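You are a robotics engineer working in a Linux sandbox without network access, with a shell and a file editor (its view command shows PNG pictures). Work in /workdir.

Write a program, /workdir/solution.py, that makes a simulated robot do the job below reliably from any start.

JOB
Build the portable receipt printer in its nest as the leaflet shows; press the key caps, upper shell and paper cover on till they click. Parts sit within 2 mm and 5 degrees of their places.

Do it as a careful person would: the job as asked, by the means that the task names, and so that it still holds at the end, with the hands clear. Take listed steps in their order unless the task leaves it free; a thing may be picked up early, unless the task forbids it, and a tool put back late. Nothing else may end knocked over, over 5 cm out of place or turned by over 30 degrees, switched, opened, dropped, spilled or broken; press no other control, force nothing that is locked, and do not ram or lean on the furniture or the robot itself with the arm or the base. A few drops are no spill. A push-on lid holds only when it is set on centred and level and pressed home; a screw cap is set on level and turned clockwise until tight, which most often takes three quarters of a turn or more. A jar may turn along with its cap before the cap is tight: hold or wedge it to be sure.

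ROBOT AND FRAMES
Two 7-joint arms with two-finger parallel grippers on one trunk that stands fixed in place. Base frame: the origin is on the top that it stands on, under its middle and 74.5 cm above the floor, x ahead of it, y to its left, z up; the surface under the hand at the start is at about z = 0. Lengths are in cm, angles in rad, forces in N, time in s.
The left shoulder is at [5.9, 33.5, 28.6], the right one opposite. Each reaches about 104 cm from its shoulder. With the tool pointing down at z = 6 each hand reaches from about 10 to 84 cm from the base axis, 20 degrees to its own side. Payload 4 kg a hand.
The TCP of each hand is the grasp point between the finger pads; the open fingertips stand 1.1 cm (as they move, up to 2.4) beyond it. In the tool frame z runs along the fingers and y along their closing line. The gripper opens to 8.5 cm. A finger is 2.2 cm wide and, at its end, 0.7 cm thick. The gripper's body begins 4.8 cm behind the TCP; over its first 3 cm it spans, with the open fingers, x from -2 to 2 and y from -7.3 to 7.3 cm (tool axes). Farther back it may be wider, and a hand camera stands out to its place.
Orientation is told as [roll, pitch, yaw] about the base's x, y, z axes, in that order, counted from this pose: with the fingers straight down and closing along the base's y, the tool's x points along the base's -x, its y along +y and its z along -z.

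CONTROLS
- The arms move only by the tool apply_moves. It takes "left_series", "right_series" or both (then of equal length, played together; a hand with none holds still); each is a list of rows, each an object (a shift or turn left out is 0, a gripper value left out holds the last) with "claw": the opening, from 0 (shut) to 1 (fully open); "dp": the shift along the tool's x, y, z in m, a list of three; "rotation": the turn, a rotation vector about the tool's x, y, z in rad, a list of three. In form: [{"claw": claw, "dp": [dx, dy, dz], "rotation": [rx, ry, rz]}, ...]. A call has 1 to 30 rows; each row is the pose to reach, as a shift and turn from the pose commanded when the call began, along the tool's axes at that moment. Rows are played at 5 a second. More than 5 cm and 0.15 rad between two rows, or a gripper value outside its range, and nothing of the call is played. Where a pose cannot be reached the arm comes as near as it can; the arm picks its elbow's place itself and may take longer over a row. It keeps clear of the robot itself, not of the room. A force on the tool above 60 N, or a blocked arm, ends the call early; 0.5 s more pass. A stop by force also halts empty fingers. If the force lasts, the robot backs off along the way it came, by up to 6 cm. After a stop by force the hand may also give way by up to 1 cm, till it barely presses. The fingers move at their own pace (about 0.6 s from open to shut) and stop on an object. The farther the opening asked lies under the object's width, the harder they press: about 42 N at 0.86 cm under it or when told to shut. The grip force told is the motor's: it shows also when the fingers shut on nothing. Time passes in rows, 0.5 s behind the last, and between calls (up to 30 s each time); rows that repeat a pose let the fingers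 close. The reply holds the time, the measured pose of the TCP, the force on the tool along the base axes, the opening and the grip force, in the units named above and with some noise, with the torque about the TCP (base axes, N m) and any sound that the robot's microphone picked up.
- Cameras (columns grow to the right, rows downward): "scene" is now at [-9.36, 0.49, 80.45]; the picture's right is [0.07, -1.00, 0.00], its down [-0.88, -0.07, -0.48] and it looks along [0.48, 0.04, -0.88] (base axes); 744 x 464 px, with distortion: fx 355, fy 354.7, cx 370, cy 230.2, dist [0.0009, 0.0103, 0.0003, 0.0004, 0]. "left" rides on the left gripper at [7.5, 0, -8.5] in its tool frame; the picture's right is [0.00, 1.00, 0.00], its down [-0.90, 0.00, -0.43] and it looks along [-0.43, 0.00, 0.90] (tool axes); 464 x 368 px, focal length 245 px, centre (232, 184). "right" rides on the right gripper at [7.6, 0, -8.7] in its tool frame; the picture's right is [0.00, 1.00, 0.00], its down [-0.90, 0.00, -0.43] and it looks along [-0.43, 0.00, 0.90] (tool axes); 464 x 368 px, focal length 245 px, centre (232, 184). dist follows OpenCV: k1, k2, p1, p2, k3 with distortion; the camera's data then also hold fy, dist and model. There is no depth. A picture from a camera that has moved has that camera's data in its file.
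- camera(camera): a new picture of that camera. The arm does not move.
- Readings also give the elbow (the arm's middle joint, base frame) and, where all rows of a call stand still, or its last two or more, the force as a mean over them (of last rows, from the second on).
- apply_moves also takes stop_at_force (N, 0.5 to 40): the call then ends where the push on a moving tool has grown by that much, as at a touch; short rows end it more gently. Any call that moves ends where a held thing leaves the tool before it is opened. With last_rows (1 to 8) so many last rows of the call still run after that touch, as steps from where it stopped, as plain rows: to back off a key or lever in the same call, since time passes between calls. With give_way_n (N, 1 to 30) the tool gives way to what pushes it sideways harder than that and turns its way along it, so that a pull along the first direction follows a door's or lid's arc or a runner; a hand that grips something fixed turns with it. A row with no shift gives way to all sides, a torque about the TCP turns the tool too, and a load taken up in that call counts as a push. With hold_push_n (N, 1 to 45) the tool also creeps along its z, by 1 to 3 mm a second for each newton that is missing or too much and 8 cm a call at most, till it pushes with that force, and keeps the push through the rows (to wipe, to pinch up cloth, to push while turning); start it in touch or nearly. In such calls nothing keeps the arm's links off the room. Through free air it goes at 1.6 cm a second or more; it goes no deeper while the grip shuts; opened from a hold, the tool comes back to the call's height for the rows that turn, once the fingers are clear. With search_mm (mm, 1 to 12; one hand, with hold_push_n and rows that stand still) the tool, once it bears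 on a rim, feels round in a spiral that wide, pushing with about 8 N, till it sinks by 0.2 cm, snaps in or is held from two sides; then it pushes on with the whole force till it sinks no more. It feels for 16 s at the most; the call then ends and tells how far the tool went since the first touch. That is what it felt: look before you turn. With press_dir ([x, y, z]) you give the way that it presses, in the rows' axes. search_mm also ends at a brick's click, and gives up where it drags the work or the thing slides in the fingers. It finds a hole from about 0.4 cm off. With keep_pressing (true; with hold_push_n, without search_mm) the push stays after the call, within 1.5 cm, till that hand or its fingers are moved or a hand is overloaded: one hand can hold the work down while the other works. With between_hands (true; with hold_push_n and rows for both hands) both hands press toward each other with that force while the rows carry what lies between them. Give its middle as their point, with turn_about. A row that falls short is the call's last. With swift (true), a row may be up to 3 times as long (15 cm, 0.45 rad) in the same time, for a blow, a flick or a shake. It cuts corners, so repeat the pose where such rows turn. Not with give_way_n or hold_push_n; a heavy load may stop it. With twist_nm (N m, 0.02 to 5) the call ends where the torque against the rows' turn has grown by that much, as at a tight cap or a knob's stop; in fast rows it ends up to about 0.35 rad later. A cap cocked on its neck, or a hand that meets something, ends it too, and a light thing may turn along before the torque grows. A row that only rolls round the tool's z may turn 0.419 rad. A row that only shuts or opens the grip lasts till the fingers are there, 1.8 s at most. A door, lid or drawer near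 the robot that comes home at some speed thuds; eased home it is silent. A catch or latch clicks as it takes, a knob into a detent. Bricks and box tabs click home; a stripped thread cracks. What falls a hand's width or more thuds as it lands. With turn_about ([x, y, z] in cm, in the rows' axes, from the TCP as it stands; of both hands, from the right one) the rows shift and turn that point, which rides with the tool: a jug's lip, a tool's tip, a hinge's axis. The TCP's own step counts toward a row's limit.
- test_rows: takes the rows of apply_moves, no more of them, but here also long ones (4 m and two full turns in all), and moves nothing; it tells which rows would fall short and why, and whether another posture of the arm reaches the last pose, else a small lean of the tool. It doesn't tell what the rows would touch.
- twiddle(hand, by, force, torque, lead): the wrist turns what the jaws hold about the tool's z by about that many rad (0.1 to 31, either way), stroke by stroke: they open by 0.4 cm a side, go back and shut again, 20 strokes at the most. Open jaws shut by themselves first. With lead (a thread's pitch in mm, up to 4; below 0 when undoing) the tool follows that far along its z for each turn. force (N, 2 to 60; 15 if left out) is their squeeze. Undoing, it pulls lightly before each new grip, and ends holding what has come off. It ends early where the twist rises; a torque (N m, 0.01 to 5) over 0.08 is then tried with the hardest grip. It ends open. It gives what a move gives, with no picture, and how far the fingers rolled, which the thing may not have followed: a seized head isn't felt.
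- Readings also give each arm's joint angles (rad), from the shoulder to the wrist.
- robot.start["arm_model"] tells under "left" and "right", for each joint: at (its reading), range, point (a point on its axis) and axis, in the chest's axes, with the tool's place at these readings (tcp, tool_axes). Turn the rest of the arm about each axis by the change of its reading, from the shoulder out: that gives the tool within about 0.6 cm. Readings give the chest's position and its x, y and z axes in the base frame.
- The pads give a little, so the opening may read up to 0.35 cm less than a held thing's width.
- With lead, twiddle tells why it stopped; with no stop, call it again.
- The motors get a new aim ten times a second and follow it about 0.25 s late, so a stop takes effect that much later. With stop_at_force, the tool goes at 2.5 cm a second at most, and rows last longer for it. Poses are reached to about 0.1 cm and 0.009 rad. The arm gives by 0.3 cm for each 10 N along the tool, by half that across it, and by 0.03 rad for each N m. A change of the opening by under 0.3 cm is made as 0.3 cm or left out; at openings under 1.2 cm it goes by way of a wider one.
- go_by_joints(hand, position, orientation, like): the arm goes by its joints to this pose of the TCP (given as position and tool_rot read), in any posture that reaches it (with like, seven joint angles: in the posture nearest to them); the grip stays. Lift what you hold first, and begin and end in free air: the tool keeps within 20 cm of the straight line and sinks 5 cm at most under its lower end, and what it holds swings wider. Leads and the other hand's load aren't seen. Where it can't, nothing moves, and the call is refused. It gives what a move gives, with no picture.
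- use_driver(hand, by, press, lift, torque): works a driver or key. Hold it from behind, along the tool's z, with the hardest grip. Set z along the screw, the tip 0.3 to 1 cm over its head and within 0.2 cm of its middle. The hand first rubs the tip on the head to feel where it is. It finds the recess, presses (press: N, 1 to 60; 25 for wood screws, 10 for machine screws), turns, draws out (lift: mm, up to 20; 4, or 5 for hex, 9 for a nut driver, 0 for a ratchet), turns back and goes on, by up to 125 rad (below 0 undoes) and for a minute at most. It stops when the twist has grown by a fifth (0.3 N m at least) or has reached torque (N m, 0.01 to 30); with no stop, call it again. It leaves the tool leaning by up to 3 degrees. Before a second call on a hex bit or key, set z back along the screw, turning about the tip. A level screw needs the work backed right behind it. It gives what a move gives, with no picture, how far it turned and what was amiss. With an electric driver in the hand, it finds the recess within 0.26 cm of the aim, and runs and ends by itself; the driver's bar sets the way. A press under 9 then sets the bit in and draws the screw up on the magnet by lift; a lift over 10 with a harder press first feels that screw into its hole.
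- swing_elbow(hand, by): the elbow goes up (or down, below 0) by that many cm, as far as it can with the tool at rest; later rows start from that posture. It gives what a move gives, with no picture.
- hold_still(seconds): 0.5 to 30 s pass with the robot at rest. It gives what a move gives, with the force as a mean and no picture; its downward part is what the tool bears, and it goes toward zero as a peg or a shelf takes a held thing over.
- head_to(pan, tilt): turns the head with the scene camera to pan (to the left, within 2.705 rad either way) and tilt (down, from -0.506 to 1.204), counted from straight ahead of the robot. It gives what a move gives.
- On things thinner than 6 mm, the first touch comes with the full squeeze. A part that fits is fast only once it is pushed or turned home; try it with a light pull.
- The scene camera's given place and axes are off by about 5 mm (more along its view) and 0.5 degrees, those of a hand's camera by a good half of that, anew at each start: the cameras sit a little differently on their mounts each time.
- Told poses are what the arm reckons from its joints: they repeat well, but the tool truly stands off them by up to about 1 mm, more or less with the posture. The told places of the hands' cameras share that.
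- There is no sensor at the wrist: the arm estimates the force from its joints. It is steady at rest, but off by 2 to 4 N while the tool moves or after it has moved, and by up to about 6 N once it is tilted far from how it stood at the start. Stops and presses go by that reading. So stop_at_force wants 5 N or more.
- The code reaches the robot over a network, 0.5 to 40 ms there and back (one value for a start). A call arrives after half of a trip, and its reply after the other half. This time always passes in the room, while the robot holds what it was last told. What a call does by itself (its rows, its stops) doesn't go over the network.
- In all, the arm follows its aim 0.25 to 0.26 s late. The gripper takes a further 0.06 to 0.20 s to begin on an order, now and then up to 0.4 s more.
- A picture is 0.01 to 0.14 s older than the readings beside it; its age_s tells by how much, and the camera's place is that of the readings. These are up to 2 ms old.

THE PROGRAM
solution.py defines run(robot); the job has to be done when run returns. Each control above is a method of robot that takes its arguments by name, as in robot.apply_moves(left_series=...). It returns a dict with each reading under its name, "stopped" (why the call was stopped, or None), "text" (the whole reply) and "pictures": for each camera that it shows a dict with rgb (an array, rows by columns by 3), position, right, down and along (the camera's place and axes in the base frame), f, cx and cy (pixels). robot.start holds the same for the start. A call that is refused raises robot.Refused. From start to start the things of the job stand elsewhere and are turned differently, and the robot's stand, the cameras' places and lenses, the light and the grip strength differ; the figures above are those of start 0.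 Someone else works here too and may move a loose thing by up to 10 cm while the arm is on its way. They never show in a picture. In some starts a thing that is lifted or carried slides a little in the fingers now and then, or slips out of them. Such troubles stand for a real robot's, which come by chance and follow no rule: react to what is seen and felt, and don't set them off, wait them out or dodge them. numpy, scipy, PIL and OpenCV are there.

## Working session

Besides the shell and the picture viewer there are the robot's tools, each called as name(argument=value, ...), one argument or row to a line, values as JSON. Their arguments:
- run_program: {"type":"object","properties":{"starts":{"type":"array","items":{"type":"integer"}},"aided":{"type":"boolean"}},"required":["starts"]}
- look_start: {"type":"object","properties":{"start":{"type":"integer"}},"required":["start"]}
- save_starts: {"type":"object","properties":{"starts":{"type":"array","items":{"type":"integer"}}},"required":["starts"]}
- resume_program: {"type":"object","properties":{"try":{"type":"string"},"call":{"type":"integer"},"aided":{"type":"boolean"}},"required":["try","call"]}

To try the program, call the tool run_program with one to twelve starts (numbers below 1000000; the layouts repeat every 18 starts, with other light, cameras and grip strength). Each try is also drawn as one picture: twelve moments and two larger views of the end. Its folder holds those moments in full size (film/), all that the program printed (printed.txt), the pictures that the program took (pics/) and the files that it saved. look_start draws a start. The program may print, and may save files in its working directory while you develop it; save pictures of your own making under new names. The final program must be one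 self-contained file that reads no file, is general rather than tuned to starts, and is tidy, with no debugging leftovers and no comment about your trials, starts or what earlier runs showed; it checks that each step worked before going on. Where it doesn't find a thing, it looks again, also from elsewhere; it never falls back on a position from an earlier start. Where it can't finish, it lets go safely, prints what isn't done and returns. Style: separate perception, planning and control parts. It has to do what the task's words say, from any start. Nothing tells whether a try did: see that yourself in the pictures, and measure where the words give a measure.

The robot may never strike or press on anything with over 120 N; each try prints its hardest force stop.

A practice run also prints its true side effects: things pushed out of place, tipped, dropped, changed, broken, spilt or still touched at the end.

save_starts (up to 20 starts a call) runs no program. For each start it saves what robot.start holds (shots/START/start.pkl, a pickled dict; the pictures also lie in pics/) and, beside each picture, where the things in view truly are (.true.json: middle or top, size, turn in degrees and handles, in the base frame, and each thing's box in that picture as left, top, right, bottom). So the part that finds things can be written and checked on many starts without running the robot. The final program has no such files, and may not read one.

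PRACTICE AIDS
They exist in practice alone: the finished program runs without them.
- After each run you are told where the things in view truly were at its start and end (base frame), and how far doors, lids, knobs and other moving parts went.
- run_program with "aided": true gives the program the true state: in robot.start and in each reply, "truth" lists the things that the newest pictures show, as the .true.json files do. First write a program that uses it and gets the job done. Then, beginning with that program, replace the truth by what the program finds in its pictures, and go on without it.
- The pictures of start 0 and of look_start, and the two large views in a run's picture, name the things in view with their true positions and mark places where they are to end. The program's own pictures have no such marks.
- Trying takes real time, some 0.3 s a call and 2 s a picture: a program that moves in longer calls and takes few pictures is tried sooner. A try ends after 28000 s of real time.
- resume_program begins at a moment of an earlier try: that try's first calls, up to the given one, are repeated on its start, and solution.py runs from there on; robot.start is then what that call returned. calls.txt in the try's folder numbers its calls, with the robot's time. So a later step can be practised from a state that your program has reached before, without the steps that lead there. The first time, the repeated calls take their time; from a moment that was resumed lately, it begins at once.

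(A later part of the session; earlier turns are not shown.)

```bash
cd /workdir; cat src/c_see.py
```

```text
# ======================================================================== perception

class View:
    """A picture with its camera. `hidden` marks the pixels that the robot itself covers."""

    def __init__(self, picture, camera=None):
        self.rgb = picture["rgb"].astype(np.float32)
        self.camera = told_camera(picture) if camera is None else camera
        self.focal = np.array([picture["f"], picture.get("fy", picture["f"])], float)
        self.centre = np.array([picture["cx"], picture["cy"]], float)
        if "dist" in picture:
            matrix = np.array([[self.focal[0], 0, self.centre[0]], [0, self.focal[1], self.centre[1]], [0, 0, 1]])
            self.rgb = cv2.undistort(self.rgb, matrix, np.array(picture["dist"], float))
        self.hidden = (self.rgb.max(2) == 0).astype(np.uint8)
        self.balanced, self.known_slopes = self.rgb / 128, {}

    @property
    def eye(self):
        return self.camera[:3, 3]

    def depth(self, points):
        return (points - self.eye) @ self.camera[:3, 2]

    def project(self, points):
        local = (points - self.eye) @ self.camera[:3, :3]
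        return local[..., :2] / np.maximum(local[..., 2:], 0.1) * self.focal + self.centre

    def rays(self, pixels):
        flat = (pixels - self.centre) / self.focal
        return np.concatenate([flat, np.ones_like(flat[..., :1])], -1) @ self.camera[:3, :3].T

    def on_level(self, pixels, z):
        rays = self.rays(np.asarray(pixels, float))
        return self.eye + rays * (z - self.eye[2]) / np.minimum(rays[..., 2:], -0.05)

    def shows(self, pixels):
        return sample(1 - self.hidden, pixels, cv2.INTER_NEAREST, cv2.BORDER_CONSTANT) > 0

    def share(self, shape, pose):
        """How much of a thing is in the picture."""
        return self.shows(self.project(placed(pose, shape.middle + np.r_[CORNERS, CORNERS / 2] * shape.half))).mean()

    def is_bare(self, point, radius):
        """Whether the picture shows nothing but the bench top around a point."""
        ring = np.array([[np.cos(a), np.sin(a), 0] for a in np.arange(12) * PI / 6])
        pixels = self.project(point + radius * np.concatenate([ring, 0.65 * ring, 0.3 * ring]))
        return self.shows(pixels).all() and likeness(tone(sample(self.balanced, pixels)), width=1.0).min() > 0.35

    def paint_hull(self, mask, points):
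        points = points[self.depth(points) > 1.0]
        if len(points) > 2:
            cv2.fillConvexPoly(mask, cv2.convexHull(np.round(self.project(points)).astype(np.int32)), 1)

    def outlines(self, bodies):
        """A mask of the pixels that the (shape, pose) pairs cover."""
        mask = np.zeros_like(self.hidden)
        for shape, pose in bodies:
            self.paint_hull(mask, placed(pose, shape.corners))
        return mask

    def hide_fingers(self, tool, opening):
        for centre, half in zip(*hand_boxes(opening, whole=False)):
            self.paint_hull(self.hidden, placed(tool, centre + CORNERS * (half + 0.04)))

    def hide_spheres(self, spheres):
        around = unit(np.array(list(product((-1, 0, 1), repeat=3)), float))
        for sphere in spheres:
            self.paint_hull(self.hidden, sphere[:3] + sphere[3] * around)

    def balance(self, middle, reach):
        """Expresses the colours as multiples of the bench top's, which prevails within `reach` of `middle`."""
        logs = np.log(cv2.resize(self.rgb, None, fx=0.25, fy=0.25, interpolation=cv2.INTER_AREA) + 4)
        pixels = 4 * pixel_grid((0, 0), logs.shape[1::-1], 1) + 1.5
        near = np.linalg.norm(self.on_level(pixels, 0)[..., :2] - middle[:2], axis=-1) < reach
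        near = self.shows(pixels) & (near | (near.sum() < 200))
        plain = near & (np.ptp(logs, axis=-1) < 0.4) & (logs.mean(-1) > np.percentile(logs[near].mean(-1), 90) - 0.7)
        level = np.median(logs[plain if plain.any() else near], axis=0)
        for blur in (60, 60, 25, 12, 12):
            weight = (near * likeness(tone(np.exp(logs - level)), width=0.45) ** 2)[..., None].astype(np.float32)
            sums = cv2.GaussianBlur(np.concatenate([weight * logs, weight], -1), (0, 0), blur)
            level = (sums[..., :3] + 0.01 * level) / (sums[..., 3:] + 0.01)
        self.balanced = self.rgb / cv2.resize(np.exp(level) - 4, self.rgb.shape[1::-1])

    def slopes(self, spread):
        """For each tone and 16 directions: how clearly it rises that way within `spread` pixels, from 0 to 255."""
        if spread not in self.known_slopes:
            tones = cv2.GaussianBlur(tone(self.balanced), (0, 0), 0.7)
            du, dv = (cv2.Sobel(tones, -1, 1 - k, k) / 8 for k in (0, 1))
            size = np.hypot(du, dv) + 1e-6
            disc = cv2.getStructuringElement(cv2.MORPH_ELLIPSE, (2 * spread + 1,) * 2)
            clear = 255 * size ** 2 / (size ** 2 + 0.06)
            maps = (clear * cv2.pow(np.maximum((du * np.cos(way) + dv * np.sin(way)) / size, 0), 6)
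                    for way in np.arange(16, dtype=np.float32) * PI / 8)
            self.known_slopes[spread] = np.array([cv2.dilate(m.astype(np.uint8), disc) for m in maps])
        return self.known_slopes[spread]


def told_camera(picture):
    camera = np.eye(4)
    camera[:3, :3] = Rotation.from_matrix(np.array([picture[k] for k in ("right", "down", "along")]).T).as_matrix()
    camera[:3, 3] = picture["position"]
    return camera


def pixel_grid(low, high, step):
    return np.stack(np.meshgrid(np.arange(low[0], high[0], step), np.arange(low[1], high[1], step)), -1).astype(float)


def sample(image, pixels, how=cv2.INTER_LINEAR, border=cv2.BORDER_REPLICATE):
    flat = np.clip(pixels, -1e4, 1e4).astype(np.float32).reshape(-1, 2)
    rows = np.concatenate([flat, np.zeros((1024 - len(flat) % 1024, 2), np.float32)]).reshape(-1, 1024, 2)
    values = cv2.remap(image, rows, None, how, borderMode=border)
    return values.reshape(-1, *image.shape[2:])[:len(flat)].reshape(pixels.shape[:-1] + image.shape[2:])


def tone(colours):
    """Brightness and two hue measures, 0 for the bench top and scaled so that 1 is a clear difference."""
    r, g, b = np.moveaxis(np.log(0.87 * np.maximum(colours, 0) + 0.13), -1, 0)
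    return np.stack([(r + g + b) / 3 / 0.22, (r - g) / 0.11, ((r + g) / 2 - b) / 0.13], -1).astype(np.float32)


def likeness(seen, wanted=np.zeros(3), width=0.8):
    """Near 1 where the tones agree. The stronger a colour, the more it varies with the light."""
    return 1 / (1 + ((seen - wanted) ** 2).sum(-1) / (2 * width ** 2 + 0.25 * (wanted ** 2).sum(-1))) ** 2


def looks_like(seen, colours, shape):
    """The likeness of tones to a thing's colours, under any sheen that its surface may have."""
    return np.max([likeness(seen, tone((colours ** 2 + sheen) ** 0.5)) for sheen in shape.sheens], axis=0)


def first_hit(centres, halves, rounds, origin, rays):
    """For each ray: the distance to the first solid that it meets, that solid, and the normal there."""
    start = (origin - centres) / halves
    step = np.where(np.abs(rays) < 1e-9, 1e-9, rays)[:, None] / halves
    near, far = (-np.sign(step) - start) / step, (np.sign(step) - start) / step
    a, b, c = (step ** 2 * rounds).sum(-1) + 1e-12, (start * step * rounds).sum(-1), (start ** 2 * rounds).sum(-1) - 1
    root = np.sqrt(np.maximum(b * b - a * c, 0))
    near = np.where(rounds, ((-b - root) / a)[..., None], near)
    far = np.where(rounds, ((-b + root) / a)[..., None], far)
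    distance = np.where((near.max(-1) < far.min(-1)) & (near.max(-1) > 0), near.max(-1), np.inf)
    solid = len(centres) - 1 - np.argmin(distance[:, ::-1], 1)
    ray = np.arange(len(rays))
    distance, near = distance[ray, solid], near[ray, solid]
    spot = start[solid] + step[ray, solid] * np.minimum(distance, 1e4)[:, None]
    return distance, solid, unit(spot * (near == near.max(-1, keepdims=True)))


def render(bodies, eye, rays):
    """The colour and the distance that each ray should show, given (shape, pose) pairs on the bench."""
    colour, distance = np.ones((len(rays), 3)), np.full(len(rays), np.inf)
    ground = eye + rays * eye[2] / np.maximum(-rays[:, 2:], 0.05)
    for shape, pose in bodies:
        if pose[2, 3] < 1.5 and not (shape.clear or shape.lean):
            outside = np.maximum(np.abs(placed(inverse(pose), ground) - shape.middle) - shape.half, 0)[:, :2]
            shadow = np.exp(-2 * np.linalg.norm(outside, axis=1) / shape.top) * shape.radius / (shape.radius + 1)
            colour *= 1 - 0.45 * shadow[:, None]
    for shape, pose in sorted(bodies, key=lambda body: body[0].clear):
        offset = placed(pose, shape.middle) - eye
        which = np.flatnonzero(np.linalg.norm(np.cross(unit(rays), offset), axis=1) < np.linalg.norm(shape.half) + 0.1)
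        if not len(which):
            continue
        hit, solid, normal = first_hit(shape.centres, shape.halves, shape.round, placed(inverse(pose), eye),
                                       rays[which] @ pose[:3, :3])
        front = hit < distance[which]
        which, paint = which[front], shape.colours[solid[front]]
        if shape.clear:
            colour[which] = paint * (0.35 + 0.65 * colour[which])
        else:
            upward = normal[front, 2] if shape.lean else normal[front] @ pose[2, :3]
            colour[which] = paint * (0.48 + 0.52 * np.maximum(upward, 0) ** 0.6)[:, None]
        distance[which] = hit[front]
    return colour, distance


def edge_pieces(shape, eye):
    """Short runs of five points along the shape's edges, seen from `eye` in its own frame, with each run's inset."""
    runs, insets = [], []
    along = np.linspace(0.1, 0.9, 5)
    length = max(0.9, shape.radius / 8)

    def line(a, b, trim, inset=0.0):
        span = np.linalg.norm(b - a) - 2 * trim
        count = max(1, round(span / length))
        for k in range(count if span > 0.15 else 0):
            runs.append(a + np.outer(trim + span * (k + along) / count, unit(b - a)))
            insets.append(inset * np.ones(3))

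    for solid in (s for s in shape.solids if s.traced):
        centre, half, axes = np.array(solid.centre), np.array(solid.half), np.eye(3)
        if solid.axis < 0:
            for k, side, end in product((0, 1), (-1, 1), (1, -1) if half[2] > 0.1 else (1,)):
                out, up = side * axes[1 - k], end * axes[2]
                middle = centre + (out + up) * half
                normal = unit(np.cross(axes[k], middle - eye))
                normal *= np.sign(normal @ (out + up))
                outline = min(normal @ out, normal @ up) > 0
                if outline or solid.fillet < 0.15:
                    inset = solid.fillet * (normal @ (out + up) - 1) * normal if outline else 0.0
                    line(middle - axes[k] * half, middle + axes[k] * half, min(0.55, 0.12 * half[k] + solid.fillet), inset)
        else:
            axis, (a, b) = axes[solid.axis], np.delete(axes, solid.axis, 0)
            radius, count = half @ a, 12 if half @ a > 0.5 else 6
            for end, k in product((1, -1) if half @ axis > 0.1 else (1,), range(count)):
                angle = (k + along) * 2 * PI / count
                runs.append(centre + end * axis * half + radius * (np.outer(np.cos(angle), a) + np.outer(np.sin(angle), b)))
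                insets.append(np.zeros(3))
            sight = eye - centre - axis * ((eye - centre) @ axis)
            sine = min(1.0, radius / np.linalg.norm(sight))
            for side in (-1, 1):
                middle = centre + radius * (sine * unit(sight) + side * np.sqrt(1 - sine ** 2) * np.cross(axis, unit(sight)))
                line(middle - axis * half, middle + axis * half, 0.2)
    return np.array(runs), np.array(insets)


def visible_edges(view, shape, pose, others):
    """The edge pieces that the camera should see: their points, their normals in the picture, the colours on both sides."""
    runs, insets = edge_pieces(shape, placed(inverse(pose), view.eye))
    points = placed(pose, runs)
    pixels = view.project(points)
    normals = unit(np.gradient(pixels, axis=1)) @ [[0, 1], [-1, 0]]
    probes = pixels[:, 2, None] + normals[:, 2, None] * np.array([-0.6, 0.6])[:, None]
    colour, distance = render([(shape, pose), *others], view.eye, view.rays(probes.reshape(-1, 2)))
    keep = np.linalg.norm(colour[1::2] - colour[::2], axis=1) > 0.2
    keep &= distance.reshape(-1, 2).min(1) > 0.975 * view.depth(points[:, 2])
    return placed(pose, runs - insets[:, None])[keep], normals[keep], colour.reshape(-1, 2, 3)[keep]


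# ---- rough search: compare the colours and edges that a thing should show with the picture

class Likeness:
    """Compares a picture with how a thing would look at poses near a guess."""

    def __init__(self, view, shape, guess):
        self.view, self.shape = view, shape
        self.pixel = max(view.depth(placed(guess, shape.middle)) / view.focal[0], 0.03)
        self.blur = max(0.3, shape.radius / 30 / self.pixel)
        self.tones = tone(cv2.GaussianBlur(view.balanced, (0, 0), self.blur))

    def colour_scores(self, pose, shifts=np.zeros((1, 3))):
        """For each shift of the pose: near 1 where the picture has the thing's colours, and they end where they should."""
        view, shape = self.view, self.shape
        half = shape.half + np.clip(0.22 * shape.radius, 0.55, 2.0) * np.array([1, 1, 0.3])
        corners = view.project(placed(pose, shape.middle + CORNERS * half)).clip(-500, 1200)
        low, high = corners.min(0), corners.max(0) + 1
        step = np.sqrt(np.prod(high - low) / 450)
        grid = pixel_grid(low, high, step)
        rays = view.rays(grid.reshape(-1, 2))
        around = first_hit(shape.middle[None], half[None], np.zeros((1, 3), bool), placed(inverse(pose), view.eye),
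                           rays @ pose[:3, :3])[0]
        colours, distance = render([(shape, pose)], view.eye, rays)
        colours = cv2.GaussianBlur(colours.reshape(*grid.shape[:2], 3), (0, 0), np.hypot(self.blur, 0.7) / step).reshape(-1, 3)
        near = np.isfinite(around)
        colours, on = colours[near], np.isfinite(distance)[near]
        if on.sum() < 5 or on.all():
            return np.zeros(len(shifts))
        pixels = view.project(view.eye + rays[near] * np.where(on, distance[near], around[near])[:, None] + shifts[:, None])
        seen, shown, tones = sample(self.tones, pixels), view.shows(pixels), tone(colours)
        gain = (looks_like(seen[:, on], colours[on], shape) - likeness(seen[:, on])) * shown[:, on]
        inside = gain.sum(1) / np.maximum(shown[:, on].sum(1), 0.7 * on.sum()) / (1.05 - likeness(tones[on]).mean())
        spill = likeness(seen[:, ~on], np.median(tones[on], 0)) - likeness(seen[:, ~on], tones[~on])
        return np.maximum(inside, 0) * np.where(shown[:, ~on], 0.55 - 0.55 * spill, 0.6).mean(1)

    def edge_scores(self, pose, shifts, slopes):
        """For each shift of the pose: the share of the thing's edges at which the picture changes the right way."""
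        points, normals, colours = visible_edges(self.view, self.shape, pose, ())
        rise = tone(colours[:, 1]) - tone(colours[:, 0])
        channel = np.abs(rise * [1, 0.8, 0.8]).argmax(1)
        uphill = normals[:, 2] * np.sign(np.take_along_axis(rise, channel[:, None], 1))
        way = np.round(np.arctan2(uphill[:, 1], uphill[:, 0]) * 8 / PI).astype(int) % 16
        pixels = self.view.project(points[:, 2] + shifts[:, None])
        u, v = np.moveaxis(np.round(pixels).clip(0, np.array(slopes.shape[2:0:-1]) - 1).astype(int), -1, 0)
        shown = self.view.shows(pixels)
        return (slopes[way, v, u, channel] * shown).sum(1) / 255 / (np.maximum(shown.sum(1), 0.7 * len(way)) + 1)

    def best(self, guess, reach, step, yaws):
        """For each of the turns: the best score within reach of the guess, and its pose."""
        offsets = np.arange(-np.ceil(reach / step), np.ceil(reach / step) + 1) * step
        shifts = np.array([(x, y, 0) for x in offsets for y in offsets])
        slopes, finds = self.view.slopes(int(0.7 * step / self.pixel + 0.5)), []
        for yaw in yaws:
            pose = self.shape.lying(*guess[:2, 3], heading(guess) + yaw, guess[2, 3])
            scores = np.sqrt(self.colour_scores(pose, shifts)) * self.edge_scores(pose, shifts, slopes)
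            finds.append((float(scores.max()), shifted(pose, shifts[scores.argmax()])))
        return finds


def matches(view, shape, guess, reach, swing, count=1):
    """The poses near the guess (within `reach` and `swing`) that look most like the picture, with their scores."""
    compare = Likeness(view, shape, guess)
    step, turn = max(reach / 6, shape.radius / 9), PI / 12
    swing = min(swing, PI / shape.fold) if shape.fold else 0.0
    yaws = np.arange(-round(swing / turn), round(swing / turn) + (swing < PI / max(shape.fold, 1))) * turn
    rough = compare.best(guess, reach, step, yaws)
    peaks = [find for k, find in enumerate(rough) if find[0] >= max(rough[k - 1][0], rough[(k + 1) % len(rough)][0])]
    finer = np.array([0, -0.5, 0.5, -0.25, 0.25])[:5 if swing else 1] * turn
    finds = [max(compare.best(pose, step, step / 3, finer), key=first) for _, pose in sorted(peaks, key=first)[::-1][:count]]
    return sorted(finds, key=first, reverse=True)


def main_colours(shape):
    """The colours that make up most of the thing as seen from above, and their mean."""
    targets = pixel_grid(-shape.half, shape.half, shape.radius / 15).reshape(-1, 2)
    colours, distance = render([(shape, shape.lying(0, 0, 0))], np.array([0, 0, 100.0]), np.c_[targets / 100, -np.ones(len(targets))])
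    colours = colours[np.isfinite(distance)]
    kinds, counts = np.unique(colours.round(1), axis=0, return_counts=True)
    return [colours.mean(0), *kinds[counts > 0.15 * len(colours)]]


def likely_places(view, shape, middle, reach, taken, count):
    """Points of the bench, within reach of the middle, around which the picture has the thing's colours."""
    scale, span = max(0.22, shape.radius / 10), reach + 2 * shape.radius
    flat = pixel_grid(middle - span, middle + span, scale)
    points = np.dstack([flat, np.full(flat.shape[:2], shape.rests[0] + shape.middle[2])])
    pixels = view.project(points)
    seen = sample(tone(view.balanced), pixels)
    alike = np.max([looks_like(seen, colour, shape) for colour in main_colours(shape)], axis=0)
    gain = (np.maximum(alike - likeness(seen), 0) * view.shows(pixels) * (1 - 0.7 * sample(taken, pixels))).astype(np.float32)
    blur = 0.42 * shape.radius / scale
    blobs = cv2.GaussianBlur(gain, (0, 0), blur) - cv2.GaussianBlur(gain, (0, 0), 2.2 * blur)
    # A blob curves both ways; the ridge that a long edge makes does not.
    uu, vv, uv = (cv2.Sobel(blobs, -1, *orders, ksize=5) for orders in ((2, 0), (0, 2), (1, 1)))
    blobs *= np.clip(6 * (uu * vv - uv ** 2) / ((uu + vv) ** 2 + 1e-9), 0, 1) * (np.linalg.norm(flat - middle[:2], axis=-1) < reach)
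    peaks = (blobs == cv2.dilate(blobs, np.ones((9, 9), np.uint8))) & (blobs > 0.015)
    return points[peaks][np.argsort(-blobs[peaks])][:count]


def search(view, shape, middle, reach, others=(), count=3):
    """Looks for a thing within reach of a point; gives (score, pose) pairs, the best first."""
    taken, finds = view.outlines(others), []
    for point in likely_places(view, shape, middle, reach, taken, count):
        doubt = 0.5 * sample(taken, view.project(point[None]))[0]
        found = matches(view, shape, shape.lying(*point[:2], 0), 0.3 * shape.radius + 0.6, PI, 3 if shape.fold == 1 else 2)
        finds += [(score * (1 - doubt), pose) for score, pose in found]
        if shape.radius > 3 and max(finds, key=first)[0] > 0.45:
            break
    return sorted(finds, key=first, reverse=True)


# ---- fine fit: move the model till its edges lie on those in the picture

class Edges:
    """How strongly the picture shows each visible edge piece of a thing, at offsets from where it should be."""

    def __init__(self, view, shape, pose, others, span):
        points, normals, colours = visible_edges(view, shape, pose, others)
        keep = view.shows(view.project(points)[:, :, None] + normals[:, :, None] * np.array([-2.5, 2.5])[:, None]).all((1, 2))
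        points, normals = points[keep], normals[keep]
        self.points, self.count = points[:, 2], len(points)
        self.offsets = np.arange(-span, span + 0.01, 0.25)
        across_edge = np.arange(-span - 1, span + 1.01, 0.25)
        profiles = sample(view.balanced, view.project(points)[:, :, None] + normals[:, :, None] * across_edge[:, None],
                          cv2.INTER_CUBIC).mean(1)
        self.response = np.einsum("nkc,nc->nk", profiles[:, 8:] - profiles[:, :-8], unit(colours[keep, 1] - colours[keep, 0]))
        # Pixels across the edge for each cm that the piece moves.
        self.slopes = np.stack([((view.project(self.points + 1e-3 * axis) - view.project(self.points)) * normals[:, 2]).sum(1)
                                for axis in np.eye(3)], 1) / 1e-3

    def jacobian(self, frame):
        """Pixels across each edge for a twist of the thing along the axes of `frame`."""
        return np.c_[self.slopes @ frame[:3, :3], np.cross(self.points - frame[:3, 3], self.slopes) @ frame[:3, :3]]

    def support(self, moves):
        """The mean edge strength for each row of offsets."""
        index = np.clip(np.round((moves - self.offsets[0]) * 4).astype(int), 0, len(self.offsets) - 1)
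        strength = self.response / np.maximum(self.response.max(1, keepdims=True), 0.12)
        return np.maximum(strength, -0.2)[np.arange(self.count), index].mean(-1)

    def peaks(self):
        """The offset of the edge nearest to each piece, and whether there is one."""
        r = self.response
        tops = (r[:, 1:-1] >= r[:, :-2]) & (r[:, 1:-1] > r[:, 2:])
        merit = tops * r[:, 1:-1] * np.exp(-0.5 * (self.offsets[1:-1] / (0.6 * self.offsets[-1])) ** 2)
        n, k = np.arange(self.count), merit.argmax(1) + 1
        bend = np.minimum(r[n, k - 1] - 2 * r[n, k] + r[n, k + 1], -1e-6)
        return self.offsets[k] + 0.125 * np.clip((r[n, k - 1] - r[n, k + 1]) / bend, -1, 1), merit.max(1) > 0.04


def robust_step(jacobian, offsets, so_far, sigma):
    """The change that moves the edges by their offsets, ignoring strays, with a prior on the whole change."""
    step = np.zeros(len(sigma))
    for scale in (2.0, 1.2, 0.8, 0.6, 0.5, 0.5):
        weight = 1 / (1 + ((offsets - jacobian @ step) / scale) ** 2) ** 2 / 0.4 ** 2
        step = np.linalg.solve(jacobian.T @ (jacobian * weight[:, None]) + np.diag(sigma ** -2.0),
                               jacobian.T @ (weight * offsets) - so_far / sigma ** 2)
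    return step


Fit = namedtuple("Fit", "pose quality count")
ON_BENCH = np.array([0.4, 0.4, 0.02, 0.002, 0.002, 0.05])


def fit(view, shape, guess, others=(), sigma=ON_BENCH, frame=None):
    """Fits a thing's edges. `sigma` tells how far it may be off along the axes of `frame` (else level axes at it)."""
    frame = pose_at(*placed(guess, shape.middle)) if frame is None else frame
    sigma = sigma * [1, 1, 1, 1, 1, max(1, 3 / shape.radius) if shape.fold else 1e-3]
    twist, relative = np.zeros(6), inverse(frame) @ guess
    edges = Edges(view, shape, guess, others, 12)
    if edges.count < 4:
        return Fit(guess, 0.0, edges.count)
    jacobian = edges.jacobian(frame)
    _, sizes, directions = np.linalg.svd(jacobian * sigma / np.sqrt(edges.count), full_matrices=False)
    grids = [np.linspace(-1.6, 1.6, 2 * int(min(10, 3.2 * size)) + 1) * (3.2 * size >= 1) for size in sizes[:3]]
    trials = np.array(list(product(*grids))) @ directions[:3]
    twist = sigma * trials[np.argmax(edges.support(trials * sigma @ jacobian.T) - 0.01 * (trials ** 2).sum(1))]
    for span in (3, 2, 2, 2):
        pose = twisted(frame, twist) @ relative
        edges = Edges(view, shape, pose, others, span)
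        if edges.count < 4:
            return Fit(guess, 0.0, edges.count)
        offsets, found = edges.peaks()
        jacobian = edges.jacobian(twisted(frame, twist))
        step = robust_step(jacobian[found], offsets[found], twist, sigma)
        twist = twist + step
    agree = found & (np.abs(offsets - jacobian @ step) < 0.8)
    return Fit(twisted(frame, twist) @ relative, agree.sum() / (edges.count + 4), edges.count)


def best_fit(view, shape, finds, others=(), sigma=ON_BENCH):
    """Fits the likeliest of the rough finds, at each height that the thing may lie at, and keeps the best."""
    fits = [Fit(np.eye(4), 0.0, 0)]
    for score, pose in [find for find in finds if find[0] > 0.6 * finds[0][0]][:4]:
        top = placed(pose, [0, 0, shape.top])
        for rest in shape.rests if pose[2, 3] in shape.rests else [pose[2, 3]]:
            found = fit(view, shape, shifted(pose, (view.eye - top) / (view.eye - top)[2] * (rest - pose[2, 3])), others, sigma)
            score = Likeness(view, shape, found.pose).colour_scores(found.pose)[0]
            fits.append(found._replace(quality=found.quality * min(1.0, 0.6 + score) * (score > 0.05)))
    return max(fits, key=lambda found: found.quality)


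def calibrate(views, shape, guess, others):
    """How a hand camera truly sits (a twist from its told pose) and where the thing lies, from several views of it."""
    sigma = np.array([0.4, 0.4, 0.4, 0.01, 0.01, 0.01, 2.0, 2.0, 1e-3, 1e-4, 1e-4, 0.2])
    told = [view.camera for view in views]
    loose = np.array([0.35, 0.35, 0.35, 0.008, 0.008, 0.03])
    guess = best_fit(views[0], shape, matches(views[0], shape, guess, 2.5, PI, 3), others, loose).pose
    guess = shape.lying(*guess[:2, 3], heading(guess), min(shape.rests, key=lambda rest: abs(rest - guess[2, 3])))
    seen = [best_fit(view, shape, matches(view, shape, guess, 1.5, 0.2), others, loose).pose for view in views]
    state = np.zeros(12)
    for spell in range(4):
        rows, offsets, count = [], [], 0
        pose = twisted(guess, state[6:])
        for view, camera, own in zip(views, told, seen):
            view.camera = twisted(camera, state[:6])
            edges = Edges(view, shape, pose if spell else own, others, 2.5)
            offset, found = edges.peaks()
            if not spell:
                offset = offset + edges.jacobian(pose) @ twist_between(pose, own)
            rows.append(np.c_[-edges.jacobian(view.camera), edges.jacobian(pose)][found])
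            offsets.append(offset[found])
            count += edges.count
        rows, offsets = np.concatenate(rows), np.concatenate(offsets)
        if spell:
            step = robust_step(rows, offsets, state, sigma)
        else:
            step = np.linalg.solve(rows.T @ rows + np.diag(sigma ** -2.0), rows.T @ offsets)
        state = state + step
    return state[:6], Fit(twisted(guess, state[6:]), np.sum(np.abs(offsets - rows @ step) < 0.8) / (count + 2), count)


# ---- the whole bench, from the head camera

SEARCH_ORDER = ("nest", "leaflet", "yellow bin", "black bin", "upper shell", "lower shell", "board", "battery", "roll",
                "printer module", "cradle", "cover", "red cap", "green cap", "display", "jack")


def leaflet_pose(view, nest):
    """The leaflet leans on the wall behind the nest. It is hardly brighter than the wall, so only its edges count."""
    shape = SHAPES["leaflet"]
    guess = nest @ shape.lying(0, 21.5, 0)
    shifts = np.array([nest[:3, :2] @ offset for offset in pixel_grid((-15, -4), (15.1, 4.1), 0.5).reshape(-1, 2)])
    scores = Likeness(view, shape, guess).edge_scores(guess, shifts, view.slopes(2))
    return shifted(guess, shifts[np.argmax(scores - 0.003 * np.linalg.norm(shifts, axis=1))])


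def sightings(view, name, things):
    """The places where the head camera's picture may show a thing, the likeliest first, as (score, pose) pairs."""
    shape = SHAPES[name]
    others = [(SHAPES[n], pose) for n, pose in things.items() if n not in (name, "board rest")]
    if name == "nest":
        rough = search(view, shape, np.zeros(3), 80, others, 4)
    elif name == "leaflet":
        return [(1.0, leaflet_pose(view, things["nest"]))]
    else:
        rough = search(view, shape, things["nest"][:3, 3], 70 if name in TALL else 52, others, 3 if shape.radius > 3 else 8)
    finds = []
    for score, pose in rough:
        if score > 0.12 and all(np.linalg.norm(pose[:3, 3] - other[:3, 3]) > shape.radius for _, other in finds):
            finds.append((score, pose))
    if finds and shape.radius > 5:
        finds[0] = finds[0][0], fit(view, shape, finds[0][1], others, 2 * ON_BENCH).pose
    return finds
```

```bash
cd /workdir; ls runs | tail -30; ls runs/016_start126; ls runs/016_start126/film; cat dev/sum.sh dev/show.sh dev/track.py dev/lib.py dev/data.py dev/rep.py dev/names.py dev/picfile.py
```

```text
002_start5
003_start0
004_start4
005_start15
006_start15
007_start17
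008_start15
009_start1
010_start1
011_start1
012_start12
012_start15
013_start19
013_start21
013_start24
013_start27
015_start108
015_start111
015_start113
015_start115
016_start126
016_start127
016_start128
016_start129
016_start130
016_start132
calls.txt
film
film.png
log.txt
pics
printed.txt
solution.py
state_114.pkl
state_129.pkl
state_146.pkl
state_178.pkl
state_193.pkl
state_216.pkl
state_233.pkl
state_49.pkl
state_64.pkl
state_79.pkl
state_97.pkl
views.pkl
00_0s.png
01_45s.png
02_73s.png
03_96s.png
04_116s.png
05_139s.png
06_175s.png
07_206s.png
08_241s.png
09_298s.png
10_369s.png
11_425s.png
#!/bin/bash
# summary of a batch
for d in /workdir/runs/$1_*; do echo "== $(basename $d) $(tail -1 $d/log.txt)"; awk '/^====/{s=$0} /TROUBLE|REFUSED|Traceback|Error|lowered False|limit at|left the|thud/{print "   ", s, "|", substr($0,1,170)}' $d/log.txt | head -${2:-12}; done
#!/bin/bash
# show.sh RUN from to
sed -n "/==== $2/,/==== $3/p" /workdir/runs/$1*/log.txt | grep -v "picture" | cut -c1-${W:-190} | sed 's/ j -\?[0-9.]* -\?[0-9.]* -\?[0-9.]* -\?[0-9.]*//; s/stopped in row [0-9]* ([a-z]* hand)://; s/  */ /g'
exec(open('/workdir/dev/data.py').read())
run=sys.argv[1]; names=sys.argv[2:]; R=load(run); last={}
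for i,r in enumerate(R):
    T={NAMES[t['name']]:t for t in r['truth'] or []}
    if 'lower shell' not in T or 'lower shell' not in r['seated']: continue
    L=pose_at(*T['lower shell']['centre'][:2],0.8,np.radians(T['lower shell']['yaw']))
    for n in names:
        if n in T and (n in r['seated'] or n==r['step'] and not r['load']):
            p=placed(inverse(L),T[n]['centre']).round(1)+0; k=(tuple(p.tolist()),T[n].get('tilt'))
            if last.get(n)!=k and np.abs(p).max()<8: print(' ',i,r['step'],'|',n,*k)
            last[n]=k
import pickle,json,glob,time,sys
for _f in sorted(glob.glob('/workdir/src/[a-e]_*.py')): exec(compile(open(_f).read(),_f,'exec'))
np.set_printoptions(precision=3,suppress=True,linewidth=150)
NAMES={'grey lower shell':'lower shell','blue battery pack':'battery','charging jack':'jack','yellow-labelled printer module':'printer module','green control board':'board','display module':'display','white paper roll':'roll','green key cap':'green cap','red key cap':'red cap','orange upper shell':'upper shell','smoked paper cover':'cover','leaflet':'leaflet','roll cradle':'cradle','black parts bin':'black bin','yellow parts bin':'yellow bin','board rest':'board rest','nest':'nest'}
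def true_pose(t):
    n=NAMES[t['name']]; c=t['centre']; y=np.radians(t['yaw']); sh=SHAPES[n]
    if n=='leaflet': return pose_at(c[0],c[1],0,y)@pose_at(0,-9.5,0,roll=sh.lean)
    return sh.lying(c[0],c[1],y,(1.4 if c[2]>1.5 else 0) if n=='board' else max(0,round(c[2]-1.5,1)) if n=='roll' else 0)
def tool_pose(p,R):
    T=np.eye(4); T[:3,:3]=R; T[:3,3]=p; return T
def draw(view,shape,pose,others=(),half=None,size=400,gamma=0.7):
    c=placed(pose,shape.middle); u,w=view.project(c); half=half or np.linalg.norm(shape.half)*1.25; k=size/(2*half*view.focal[0]/view.depth(c))
    M=np.array([[k,0,size/2-k*u],[0,k,size/2-k*w]])
    im=(255*(view.rgb.clip(0,255)/255.)**gamma).astype(np.uint8); im[...,2]=np.where(view.hidden>0,np.minimum(255,im[...,2].astype(int)+50),im[...,2])
    im=cv2.warpAffine(im,M,(size,size),flags=cv2.INTER_CUBIC)
    e=Edges(view,shape,pose,others,2)
    if e.count:
        o,f=e.peaks()
        for p,oo,ff in zip(view.project(e.points)@M[:,:2].T+M[:,2],o,f):
            cv2.circle(im,tuple(np.round(p*8).astype(int).tolist()),10,(0,255,0) if ff and abs(oo)<0.8 else (255,0,255),-1,cv2.LINE_AA,3)
    return im
def grid_save(ims,cols,out='/tmp/m0.png'):
    ims=list(ims)+[ims[0]*0]*(-len(ims)%cols)
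    cv2.imwrite(out,np.concatenate([np.concatenate(ims[i:i+cols],1) for i in range(0,len(ims),cols)])[...,::-1])
def label(im,t): cv2.putText(im,t,(3,14),0,0.45,(255,255,0),1); return im
exec(open('/workdir/dev/lib.py').read())
def load(run): return pickle.load(open(glob.glob('/workdir/runs/%s*/views.pkl'%run)[0],'rb'))
def view_of(r):
    if r['mount'] is None or np.shape(r['mount'])==(6,):
        V=View(r['pic']); V.camera=twisted(V.camera,r['mount'] if r['mount'] is not None else np.zeros(6))
    else: V=View(r['pic'],r['tool']@r['mount'])
    V.hide_fingers(r['tool'],r['opening']); V.balance(r['tool'][:3,3],20); return V
class Ed:
    def __init__(s,p): s.p='/workdir/src/'+p; s.s=open(s.p).read()
    def __call__(s,a,b):
        assert s.s.count(a)==1,(s.s.count(a),a)
        s.s=s.s.replace(a,b); open(s.p,'w').write(s.s); return s
    def between(s,a,b,new):
        i=s.s.index(a); j=s.s.index(b,i) if b else len(s.s); s.s=s.s[:i]+new+s.s[j:]; open(s.p,'w').write(s.s); return s
NAMES={'grey lower shell':'lower shell','blue battery pack':'battery','charging jack':'jack','yellow-labelled printer module':'printer module','green control board':'board','display module':'display','white paper roll':'roll','green key cap':'green cap','red key cap':'red cap','orange upper shell':'upper shell','smoked paper cover':'cover','leaflet':'leaflet','roll cradle':'cradle','black parts bin':'black bin','yellow parts bin':'yellow bin','board rest':'board rest','nest':'nest'}
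def true_pose(t):
    n=NAMES[t['name']]; c=t['centre']; y=np.radians(t['yaw']); sh=SHAPES[n]
    if n=='leaflet': return pose_at(c[0],c[1],0,y)@pose_at(0,-9.5,0,roll=sh.lean)
    return sh.lying(c[0],c[1],y,max(0,round(c[2]-sh.half[2],1)) if n in('board','roll') else 0)
exec(open('/workdir/dev/data.py').read())
def pic(path):
    j=json.load(open(path+'.json')); j['rgb']=cv2.imread(path+'.png')[...,::-1].copy(); return j
```

View /workdir/start0/pics/000_scene.png

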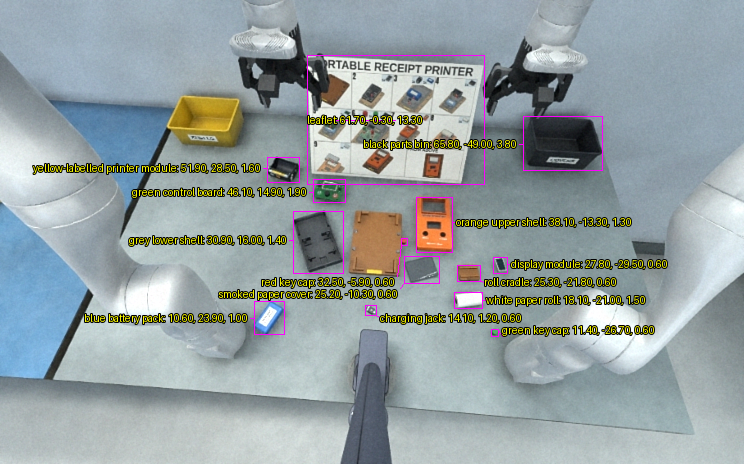

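```bash
cd /workdir; W=170 dev/show.sh 016_start126 "upper" "zzz" | head -120; cat runs/016_start126/printed.txt | tail -20
```

```text
==== upper shell at call 193
next_part upper shell
approach upper shell 
 [195] 340.8 l n5 [41.55, -13.36, 9.09] yaw -3.13 F [-0.4, 0.8, -0.7] o 8.5 
 best upper shell q0.79 n143 [ 38.16 -13.33 0.05] vs truth [ 0.06 -0.03 0.04] 0.4
 best upper shell q0.80 n143 [ 38.16 -13.33 0.05] vs truth [ 0.06 -0.03 0.04] 0.4
take upper shell left cost 1.0 grip [0. 3.5 2.05 0. 6.48] open 8.3 tilt 0.00 final True
 [197] 343.9 l n4 [41.73, -13.29, 6.34] yaw -3.13 F [-0.1, 1.3, 0.3] o 8.5 
 best upper shell q0.84 n143 [ 38.15 -13.34 0.07] vs truth [ 0.06 -0.03 0.06] 0.4
 [199] 345.8 l n5 stop_=8 [41.64, -13.35, 3.92] yaw 3.14 F [-0.7, 0.2, -0.1] o 8.5 
 [200] 347.4 l n2 [41.63, -13.35, 3.95] yaw 3.14 F [-1.3, 0.2, 0.2] o 6.51 
 [201] 349.1 l n6 [41.71, -13.3, 10.49] yaw 3.14 F [-0.5, 0.7, -1.0] o 6.51 
insert upper shell left cost 1.0 grip [0. 3.5 2.05 0. 6.48] open 8.3 tilt 0.00 final True
 [203] 350.7 l n5 [31.63, 0.96, 10.53] yaw -3.14 F [0.0, 0.1, -0.4] o 6.51 
 fit upper shell q0.69 n98 [ 0.02 -0.02 -0.01] [-0.3 -0.1 0.3] vs truth [0.05 0.05 0.01] -0.7 | guess [0.06 0.06 0.02] -1.0
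 fit lower shell q0.60 n26 [ 0.03 0.24 -0. ] [-0. -0. -0.] vs truth [ 0.3 -0.05 -0.24] -0.0 | guess [ 0.06 -0.02 -0.24] -0.0
 [205] 352.9 l n5 [35.61, 0.9, 8.55] yaw -3.13 F [-0.7, 0.9, 0.1] o 6.51 
 [206] 356.0 l n14 stop_=6 [35.63, 1.0, 6.7] yaw 3.14 F [-0.8, 0.0, 1.5] o 6.51 FORCE 
 lowered True [ 0.07 -0.04 -0.18] [-0.2 -0.3 0.1]
 [207] 357.8 l n6 hold_=12 [35.65, 0.97, 6.68] yaw 3.14 F [-2.5, 1.8, 11.5] o 6.51 
 [208] 359.5 l n6 hold_=22 [35.64, 0.96, 6.6] yaw -3.14 F [-2.6, 3.1, 20.9] o 6.47 
let_go left 
 [209] 361.9 l n5 [35.51, 1.03, 8.6] yaw 3.14 F [-1.0, 0.2, -1.0] o 8.46 
press_home left upper shell
 [210] 363.1 l n3 [32.88, 0.89, 7.94] yaw 3.14 F [-0.4, 0.5, 0.2] o 0.0 
 [211] 364.7 l n6 stop_=6 [32.88, 0.95, 7.24] yaw 3.14 F [0.0, 2.6, 1.3] o 0.0 FORCE 
 [212] 366.4 l n6 hold_=15 [32.91, 0.91, 7.18] yaw 3.14 F [-2.2, 4.3, 13.8] o 0.0 
 [213] 368.2 l n6 hold_=28 [32.86, 0.93, 7.06] yaw 3.14 F [-5.4, 8.1, 27.6] o 0.0 heard: snap
 [214] 369.3 l n3 [32.9, 0.98, 8.84] yaw 3.14 F [-0.4, 1.4, 0.4] o 0.0 
 [215] 370.9 l n2 [32.89, 0.97, 8.84] yaw 3.14 F [-0.4, 1.5, 0.5] o 8.46 
 fit upper shell q0.79 n130 [-0. -0.13 0.05] [ 0. -0.2 0.1] vs truth [ 0.17 -0.04 0.06] 0.0 | guess [ 0.3 -0.04 0.01] -0.0
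==== roll at call 216
next_part roll
approach roll 
park right 
 [218] 372.3 r n2 [-7.34, -62.07, 13.0] yaw -1.00 F [1.4, -1.3, 0.0] o 8.5 
 [220] 374.4 l n7 [18.11, -21.07, 8.94] yaw -2.93 F [0.2, 0.2, -0.2] o 8.46 
 best roll q0.80 n16 [ 18.13 -21.05 0.01] vs truth [0.03 0.05 0.01] 0.1
 best roll q0.80 n16 [ 18.13 -21.05 0.01] vs truth [0.03 0.05 0.01] 0.0
 fit cradle q0.82 n18 [ 0.06 -0.02 -0.01] [ 0. 0. -0.1] vs truth [ 0.02 -0.04 -0.06] -0.3 | guess [ 0.03 0.02 -0.05] -0.2
take roll left cost 2.5 grip [0. 0. 2.3 0. 5.7] open 7.5 tilt 0.00 final True
 [222] 376.9 l n3 [18.17, -21.06, 6.84] yaw -2.93 F [-0.3, 0.9, -0.8] o 7.49 
 best roll q0.80 n16 [ 18.16 -21.07 0.01] vs truth [0.06 0.03 0.01] -0.2
 [224] 378.8 l n6 stop_=8 [18.22, -21.02, 4.22] yaw -2.93 F [-1.1, 2.0, -0.9] o 7.49 
 [225] 380.6 l n2 [18.15, -21.11, 4.33] yaw -2.92 F [-0.7, 0.8, -0.2] o 5.69 
 [226] 382.4 l n6 [18.16, -21.07, 10.88] yaw -2.92 F [0.4, 1.0, -0.6] o 5.69 
insert roll left cost 2.5 grip [0. 0. 2.3 0. 5.7] open 7.5 tilt 0.00 final True
 [228] 384.6 l n8 [36.51, 1.02, 10.89] yaw -3.14 F [0.3, 0.4, -0.4] o 5.69 
 fit roll q0.70 n16 [0.02 0.19 0.18] [ 0.2 -0. -0.4] vs truth [ 0.19 -0.01 0.14] -0.3 | guess [ 0.01 0.01 -0.03] 0.1
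 fit upper shell q0.72 n85 [-0.01 -0.12 0.02] [-0. -0. -0.] vs truth [ 0.18 -0.03 0.03] -0.0 | guess [ 0.3 -0.04 0.01] -0.0
 [230] 386.3 l n4 [36.62, 0.94, 10.01] yaw 3.13 F [0.9, 0.5, -0.3] o 5.69 
 [231] 389.6 l n14 stop_=6 [36.58, 0.91, 7.28] yaw -3.14 F [0.1, 1.4, -0.4] o 5.69 
 lowered True [-0.05 0.06 0.03] [-0.2 0.2 -0.1]
let_go left 
 [232] 391.9 l n5 [36.66, 0.94, 10.3] yaw -3.14 F [0.1, -0.5, -0.2] o 8.46 
 fit roll q0.00 n0 [0. 0. 0.] [ 0. 0. -0.] vs truth [-0.38 0.06 0.03] -0.0 | guess [-0.38 0.06 0.03] -0.0
==== cover at call 233
next_part cover
approach cover 
 [235] 395.1 l n11 [25.13, -10.37, 9.06] yaw 1.90 F [-0.5, 0.2, 0.9] o 8.46 
 best cover q0.86 n24 [ 25.27 -10.36 0.01] vs truth [ 0.07 -0.06 -0. ] -0.0
 best cover q0.86 n24 [ 25.27 -10.36 0.02] vs truth [ 0.07 -0.06 0. ] -0.0
take cover left cost 2.4 grip [0. 0. 0.4 1.57 5.2 ] open 7.0 tilt 0.00 final True
 [237] 397.4 l n5 [25.29, -10.36, 5.02] yaw 1.91 F [0.0, 1.0, -0.8] o 6.98 
 best cover q0.85 n23 [ 25.26 -10.34 0.03] vs truth [ 0.06 -0.04 0.01] 0.0
 [239] 399.3 l n6 stop_=8 [25.32, -10.37, 2.45] yaw 1.91 F [0.8, 0.4, 0.7] o 6.98 
 [240] 400.6 l n2 [25.32, -10.35, 2.43] yaw 1.91 F [0.8, 0.4, 0.9] o 5.19 
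 [241] 402.4 l n6 [25.28, -10.37, 9.08] yaw 1.91 F [-0.3, 0.2, -0.9] o 5.19 
insert cover left cost 2.4 grip [0. 0. 0.4 1.57 5.2 ] open 7.0 tilt 0.00 final True
 [243] 404.0 l n5 [36.75, 3.78, 9.96] yaw 1.57 F [-0.9, 1.2, -1.3] o 5.19 
 fit cover q0.64 n10 [ 0.19 -0.01 -0.07] [0. 1.3 0.2] vs truth [ 0.06 0.19 -0.04] 0.1 | guess [ 0.04 -0.02 0.03] -0.1
 fit upper shell q0.69 n90 [ 0.09 -0.04 0.03] [-0. 0. 0.1] vs truth [ 0.14 -0.13 0.06] 0.0 | guess [ 0.18 -0.03 0.03] -0.0
 [245] 405.8 l n5 [36.52, 0.86, 8.07] yaw 1.57 F [-0.4, 1.5, 0.4] o 5.19 
 [246] 407.7 l n9 stop_=6 [36.61, 0.89, 7.57] yaw 1.57 F [-0.5, 2.4, 0.4] o 5.19 FORCE 
 lowered False [-0.02 -0.02 -0.55] [-0.2 -0.1 0.1]
 [247] 408.8 l n3 [36.64, 0.89, 10.63] yaw 1.57 F [-0.5, 0.6, 0.9] o 5.19 
 [249] 409.8 l n2 [36.54, 3.72, 9.99] yaw 1.58 F [0.2, 0.5, -0.1] o 5.19 
 fit cover q0.73 n11 [ 0.2 -0.03 -0.07] [-0. 1.5 -0.2] vs truth [ 0.08 0.15 -0.11] 0.2 | guess [ 0.05 -0.07 -0.04] 0.4
 fit upper shell q0.73 n91 [-0.04 -0.01 0. ] [-0. 0. -0.2] vs truth [0.03 0.01 0.06] -0.2 | guess [ 0.04 -0.03 0.06] 0.0
 [251] 411.7 l n5 [36.53, 0.85, 8.14] yaw 1.57 F [0.0, 1.2, -0.5] o 5.19 
 [252] 413.4 l n9 stop_=6 [36.66, 0.95, 7.57] yaw 1.57 F [-0.4, 0.8, 0.3] o 5.19 FORCE 
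 lowered False [-0.06 -0.08 -0.55] [-0.3 -0.1 0.1]
 [253] 414.6 l n3 [36.66, 0.95, 10.59] yaw 1.57 F [-0.6, 0.4, -1.3] o 5.19 
 [255] 415.6 l n2 [36.52, 3.74, 10.02] yaw 1.57 F [-0.5, 0.6, -1.2] o 5.19 
 fit cover q0.67 n11 [ 0.2 -0.02 -0.06] [0. 1.4 0.1] vs truth [ 0.03 0.15 -0.08] -0.2 | guess [ 0.01 -0.06 -0.01] -0.3
 fit upper shell q0.74 n90 [-0. 0. -0.01] [ 0. -0. 0.] vs truth [0.13 0.01 0.05] -0.1 | guess [0.13 0.01 0.06] -0.2
 [257] 417.2 l n4 [36.65, 0.95, 8.1] yaw 1.57 F [-0.2, 0.4, -0.3] o 5.19 
 [258] 419.7 l n9 stop_=6 [36.56, 0.89, 6.99] yaw 1.57 F [-1.2, 1.1, -1.7] o 5.19 FORCE heard: snap
 lowered True [0.01 0.02 0.03] [ 0.1 -0.3 -0. ]
let_go left 
 [259] 421.6 l n5 [36.55, 0.9, 10.08] yaw 1.57 F [0.7, 0.7, -0.1] o 8.5 
 fit cover q0.70 n23 [-0. -0.02 0.02] [ 0.1 -0.3 0.1] vs truth [ 0.09 -0.1 0.01] -0.0 | guess [ 0.07 -0.1 -0.02] -0.1
withdraw [31.89 0.99 -0. ]
park left 
 [262] 424.6 l n11 [45.08, 40.99, 23.88] yaw 2.59 F [1.1, 1.6, 0.4] o 8.5 
END seated 11 clock 424.6 pics 59 cpu 101
```

```bash
cd /workdir; sed -n 200,210p runs/016_start126/calls.txt | cut -c1-400; cat runs/016_start126/printed.txt | head; grep -h -o "; the commanded[^|]*" -r runs/01*/calls.txt | head -3; cat dev/mot0.py | head -70
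```

```text
200 347.4 s apply_moves
201 349.1 s apply_moves
202 349.2 s test_rows
203 350.7 s apply_moves
204 350.8 s camera
205 352.9 s apply_moves
206 356.0 s apply_moves
207 357.8 s apply_moves
208 359.5 s apply_moves
209 361.9 s apply_moves
210 363.1 s apply_moves
def wrap(a): return (a+np.pi)%(2*np.pi)-np.pi
def Rz(a): return Rot.from_euler('z',a).as_matrix()
def toolR(yaw,pitch=0.): return Rz(yaw)@rpy2R([0,pitch,0])
class Hand:
    def __init__(s,robot,side):
        s.r=robot; s.side=side; s.last=robot.start; s.ch=Chain(robot.start,side); s.sg=1 if side=='left' else -1
        s.base=s.ch.pt[0][:2]; s.sync(); s.claw=1.0
    def meas(s): return np.array(s.last[s.side+'_position'],float), rpy2R(s.last[s.side+'_tool_rot'])
    def sync(s): s.p,s.R=s.meas()
    @property
    def q(s): return np.array(s.last[s.side+'_joint angles'])
    def polar(s,p,R):
        w=p-R[:,2]*31; d=w[:2]-s.base
        return np.arctan2(d[1],d[0]),np.hypot(*d),w[2]
    def posture(s,p,R):
        az,r,z=s.polar(p,R); rpy=R2rpy(R); rel=(rpy[2]-az)%(2*np.pi)
        j7=s.sg*(np.pi-rel)
        q,ok=s.ch.ik(p,R,[[-s.sg*az,0.5,0,1.7,0,0.9,j7]],it=25)
        return q[0] if ok[0] and abs(q[0][2])<0.8 else None
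    def play(s,poses,claw=None,**kw):
        while poses:
            part,poses=poses[:30],poses[30:]
            rows=[{'dp':[float(x) for x in s.R.T@(p-s.p)/100],'rotation':[float(x) for x in Rot.from_matrix(s.R.T@R).as_rotvec()]} for p,R in part]
            if claw is not None:
                s.claw=claw
                for r in rows: r['claw']=float(claw)
            s.last=s.r.apply_moves(**{s.side+'_series':rows},**kw)
            if s.last['stopped'] or 'out of reach' in s.last['text']:
                print('  STOP',s.last['stopped'],[l for l in s.last['text'].splitlines() if 'reach' in l]); s.sync(); return False
            s.p,s.R=part[-1]
        return True
    def line(s,p,R=None,step=4.,hold=0,claw=None,**kw):
        R=s.R if R is None else R; p=np.array(p,float); rv=Rot.from_matrix(s.R.T@R).as_rotvec()
        n=max(1,int(np.ceil(max(np.linalg.norm(p-s.p)/step,np.linalg.norm(rv)/0.14))))
        ps=[(s.p+(p-s.p)*t,s.R@Rot.from_rotvec(rv*t).as_matrix()) for t in np.arange(1,n+1)/n]
        return s.play(ps+[ps[-1]]*hold,claw,**kw)
    def travel(s,p,R,zsafe=8.,hold=1,claw=None):
        p=np.array(p,float)
        a0,r0,_=s.polar(s.p,s.R); a1,r1,_=s.polar(p,R); e0=R2rpy(s.R); e1=R2rpy(R)
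        g=np.pi-s.sg*s.q[6]; rel0=g+wrap(e0[2]-a0-g); rel1=(e1[2]-a1)%(2*np.pi)
        t=np.linspace(0,1,400); az=a0+(a1-a0)*t; r=r0+(r1-r0)*t
        Rs=Rot.from_euler('xyz',np.stack([e0[0]+(e1[0]-e0[0])*t,e0[1]+(e1[1]-e0[1])*t,az+rel0+(rel1-rel0)*t],1)).as_matrix()@R0
        P=np.zeros((400,3)); P[:,:2]=s.base+r[:,None]*np.stack([np.cos(az),np.sin(az)],1)+Rs[:,:2,2]*31
        P[:,2]=np.maximum(s.p[2]+(p[2]-s.p[2])*t,zsafe)
        up=np.linspace(s.p,P[0],40); dn=np.linspace(P[-1],p,40)
        P=np.concatenate([up,P,dn]); Rs=np.concatenate([[Rs[0]]*40,Rs,[Rs[-1]]*40])
        d=np.maximum(np.linalg.norm(np.diff(P,axis=0),axis=1)/4.5,Rot.from_matrix(Rs[:-1].transpose(0,2,1)@Rs[1:]).magnitude()/0.13)
        c=np.concatenate([[0],np.cumsum(d)]); n=max(1,int(np.ceil(c[-1])))
        idx=np.minimum(np.searchsorted(c,np.arange(1,n+1)/n*c[-1]-1e-9),len(P)-1); idx[-1]=len(P)-1
        ps=[(P[i],Rs[i]) for i in idx]; ps+=[ps[-1]]*hold
        ok=True
        for i in range(0,len(ps),22):
            ok=s.play(ps[i:i+22],claw)
            if not ok: break
        return ok
    def pic(s):
        r=s.r.camera(camera=s.side); pic=dict(r['pictures'][s.side]); pic['tp'],pic['tR']=s.meas(); pic['side']=s.side
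        pic['opening']=s.last[s.side+'_opening']; pic['q']=s.q; pic['truth']=r.get('truth')
        return pic
    def park(s):
        a=s.sg*1.0
        return s.travel([s.base[0]+30*np.cos(a),s.base[1]+30*np.sin(a),22],toolR(a+np.pi*0.9),15)
```

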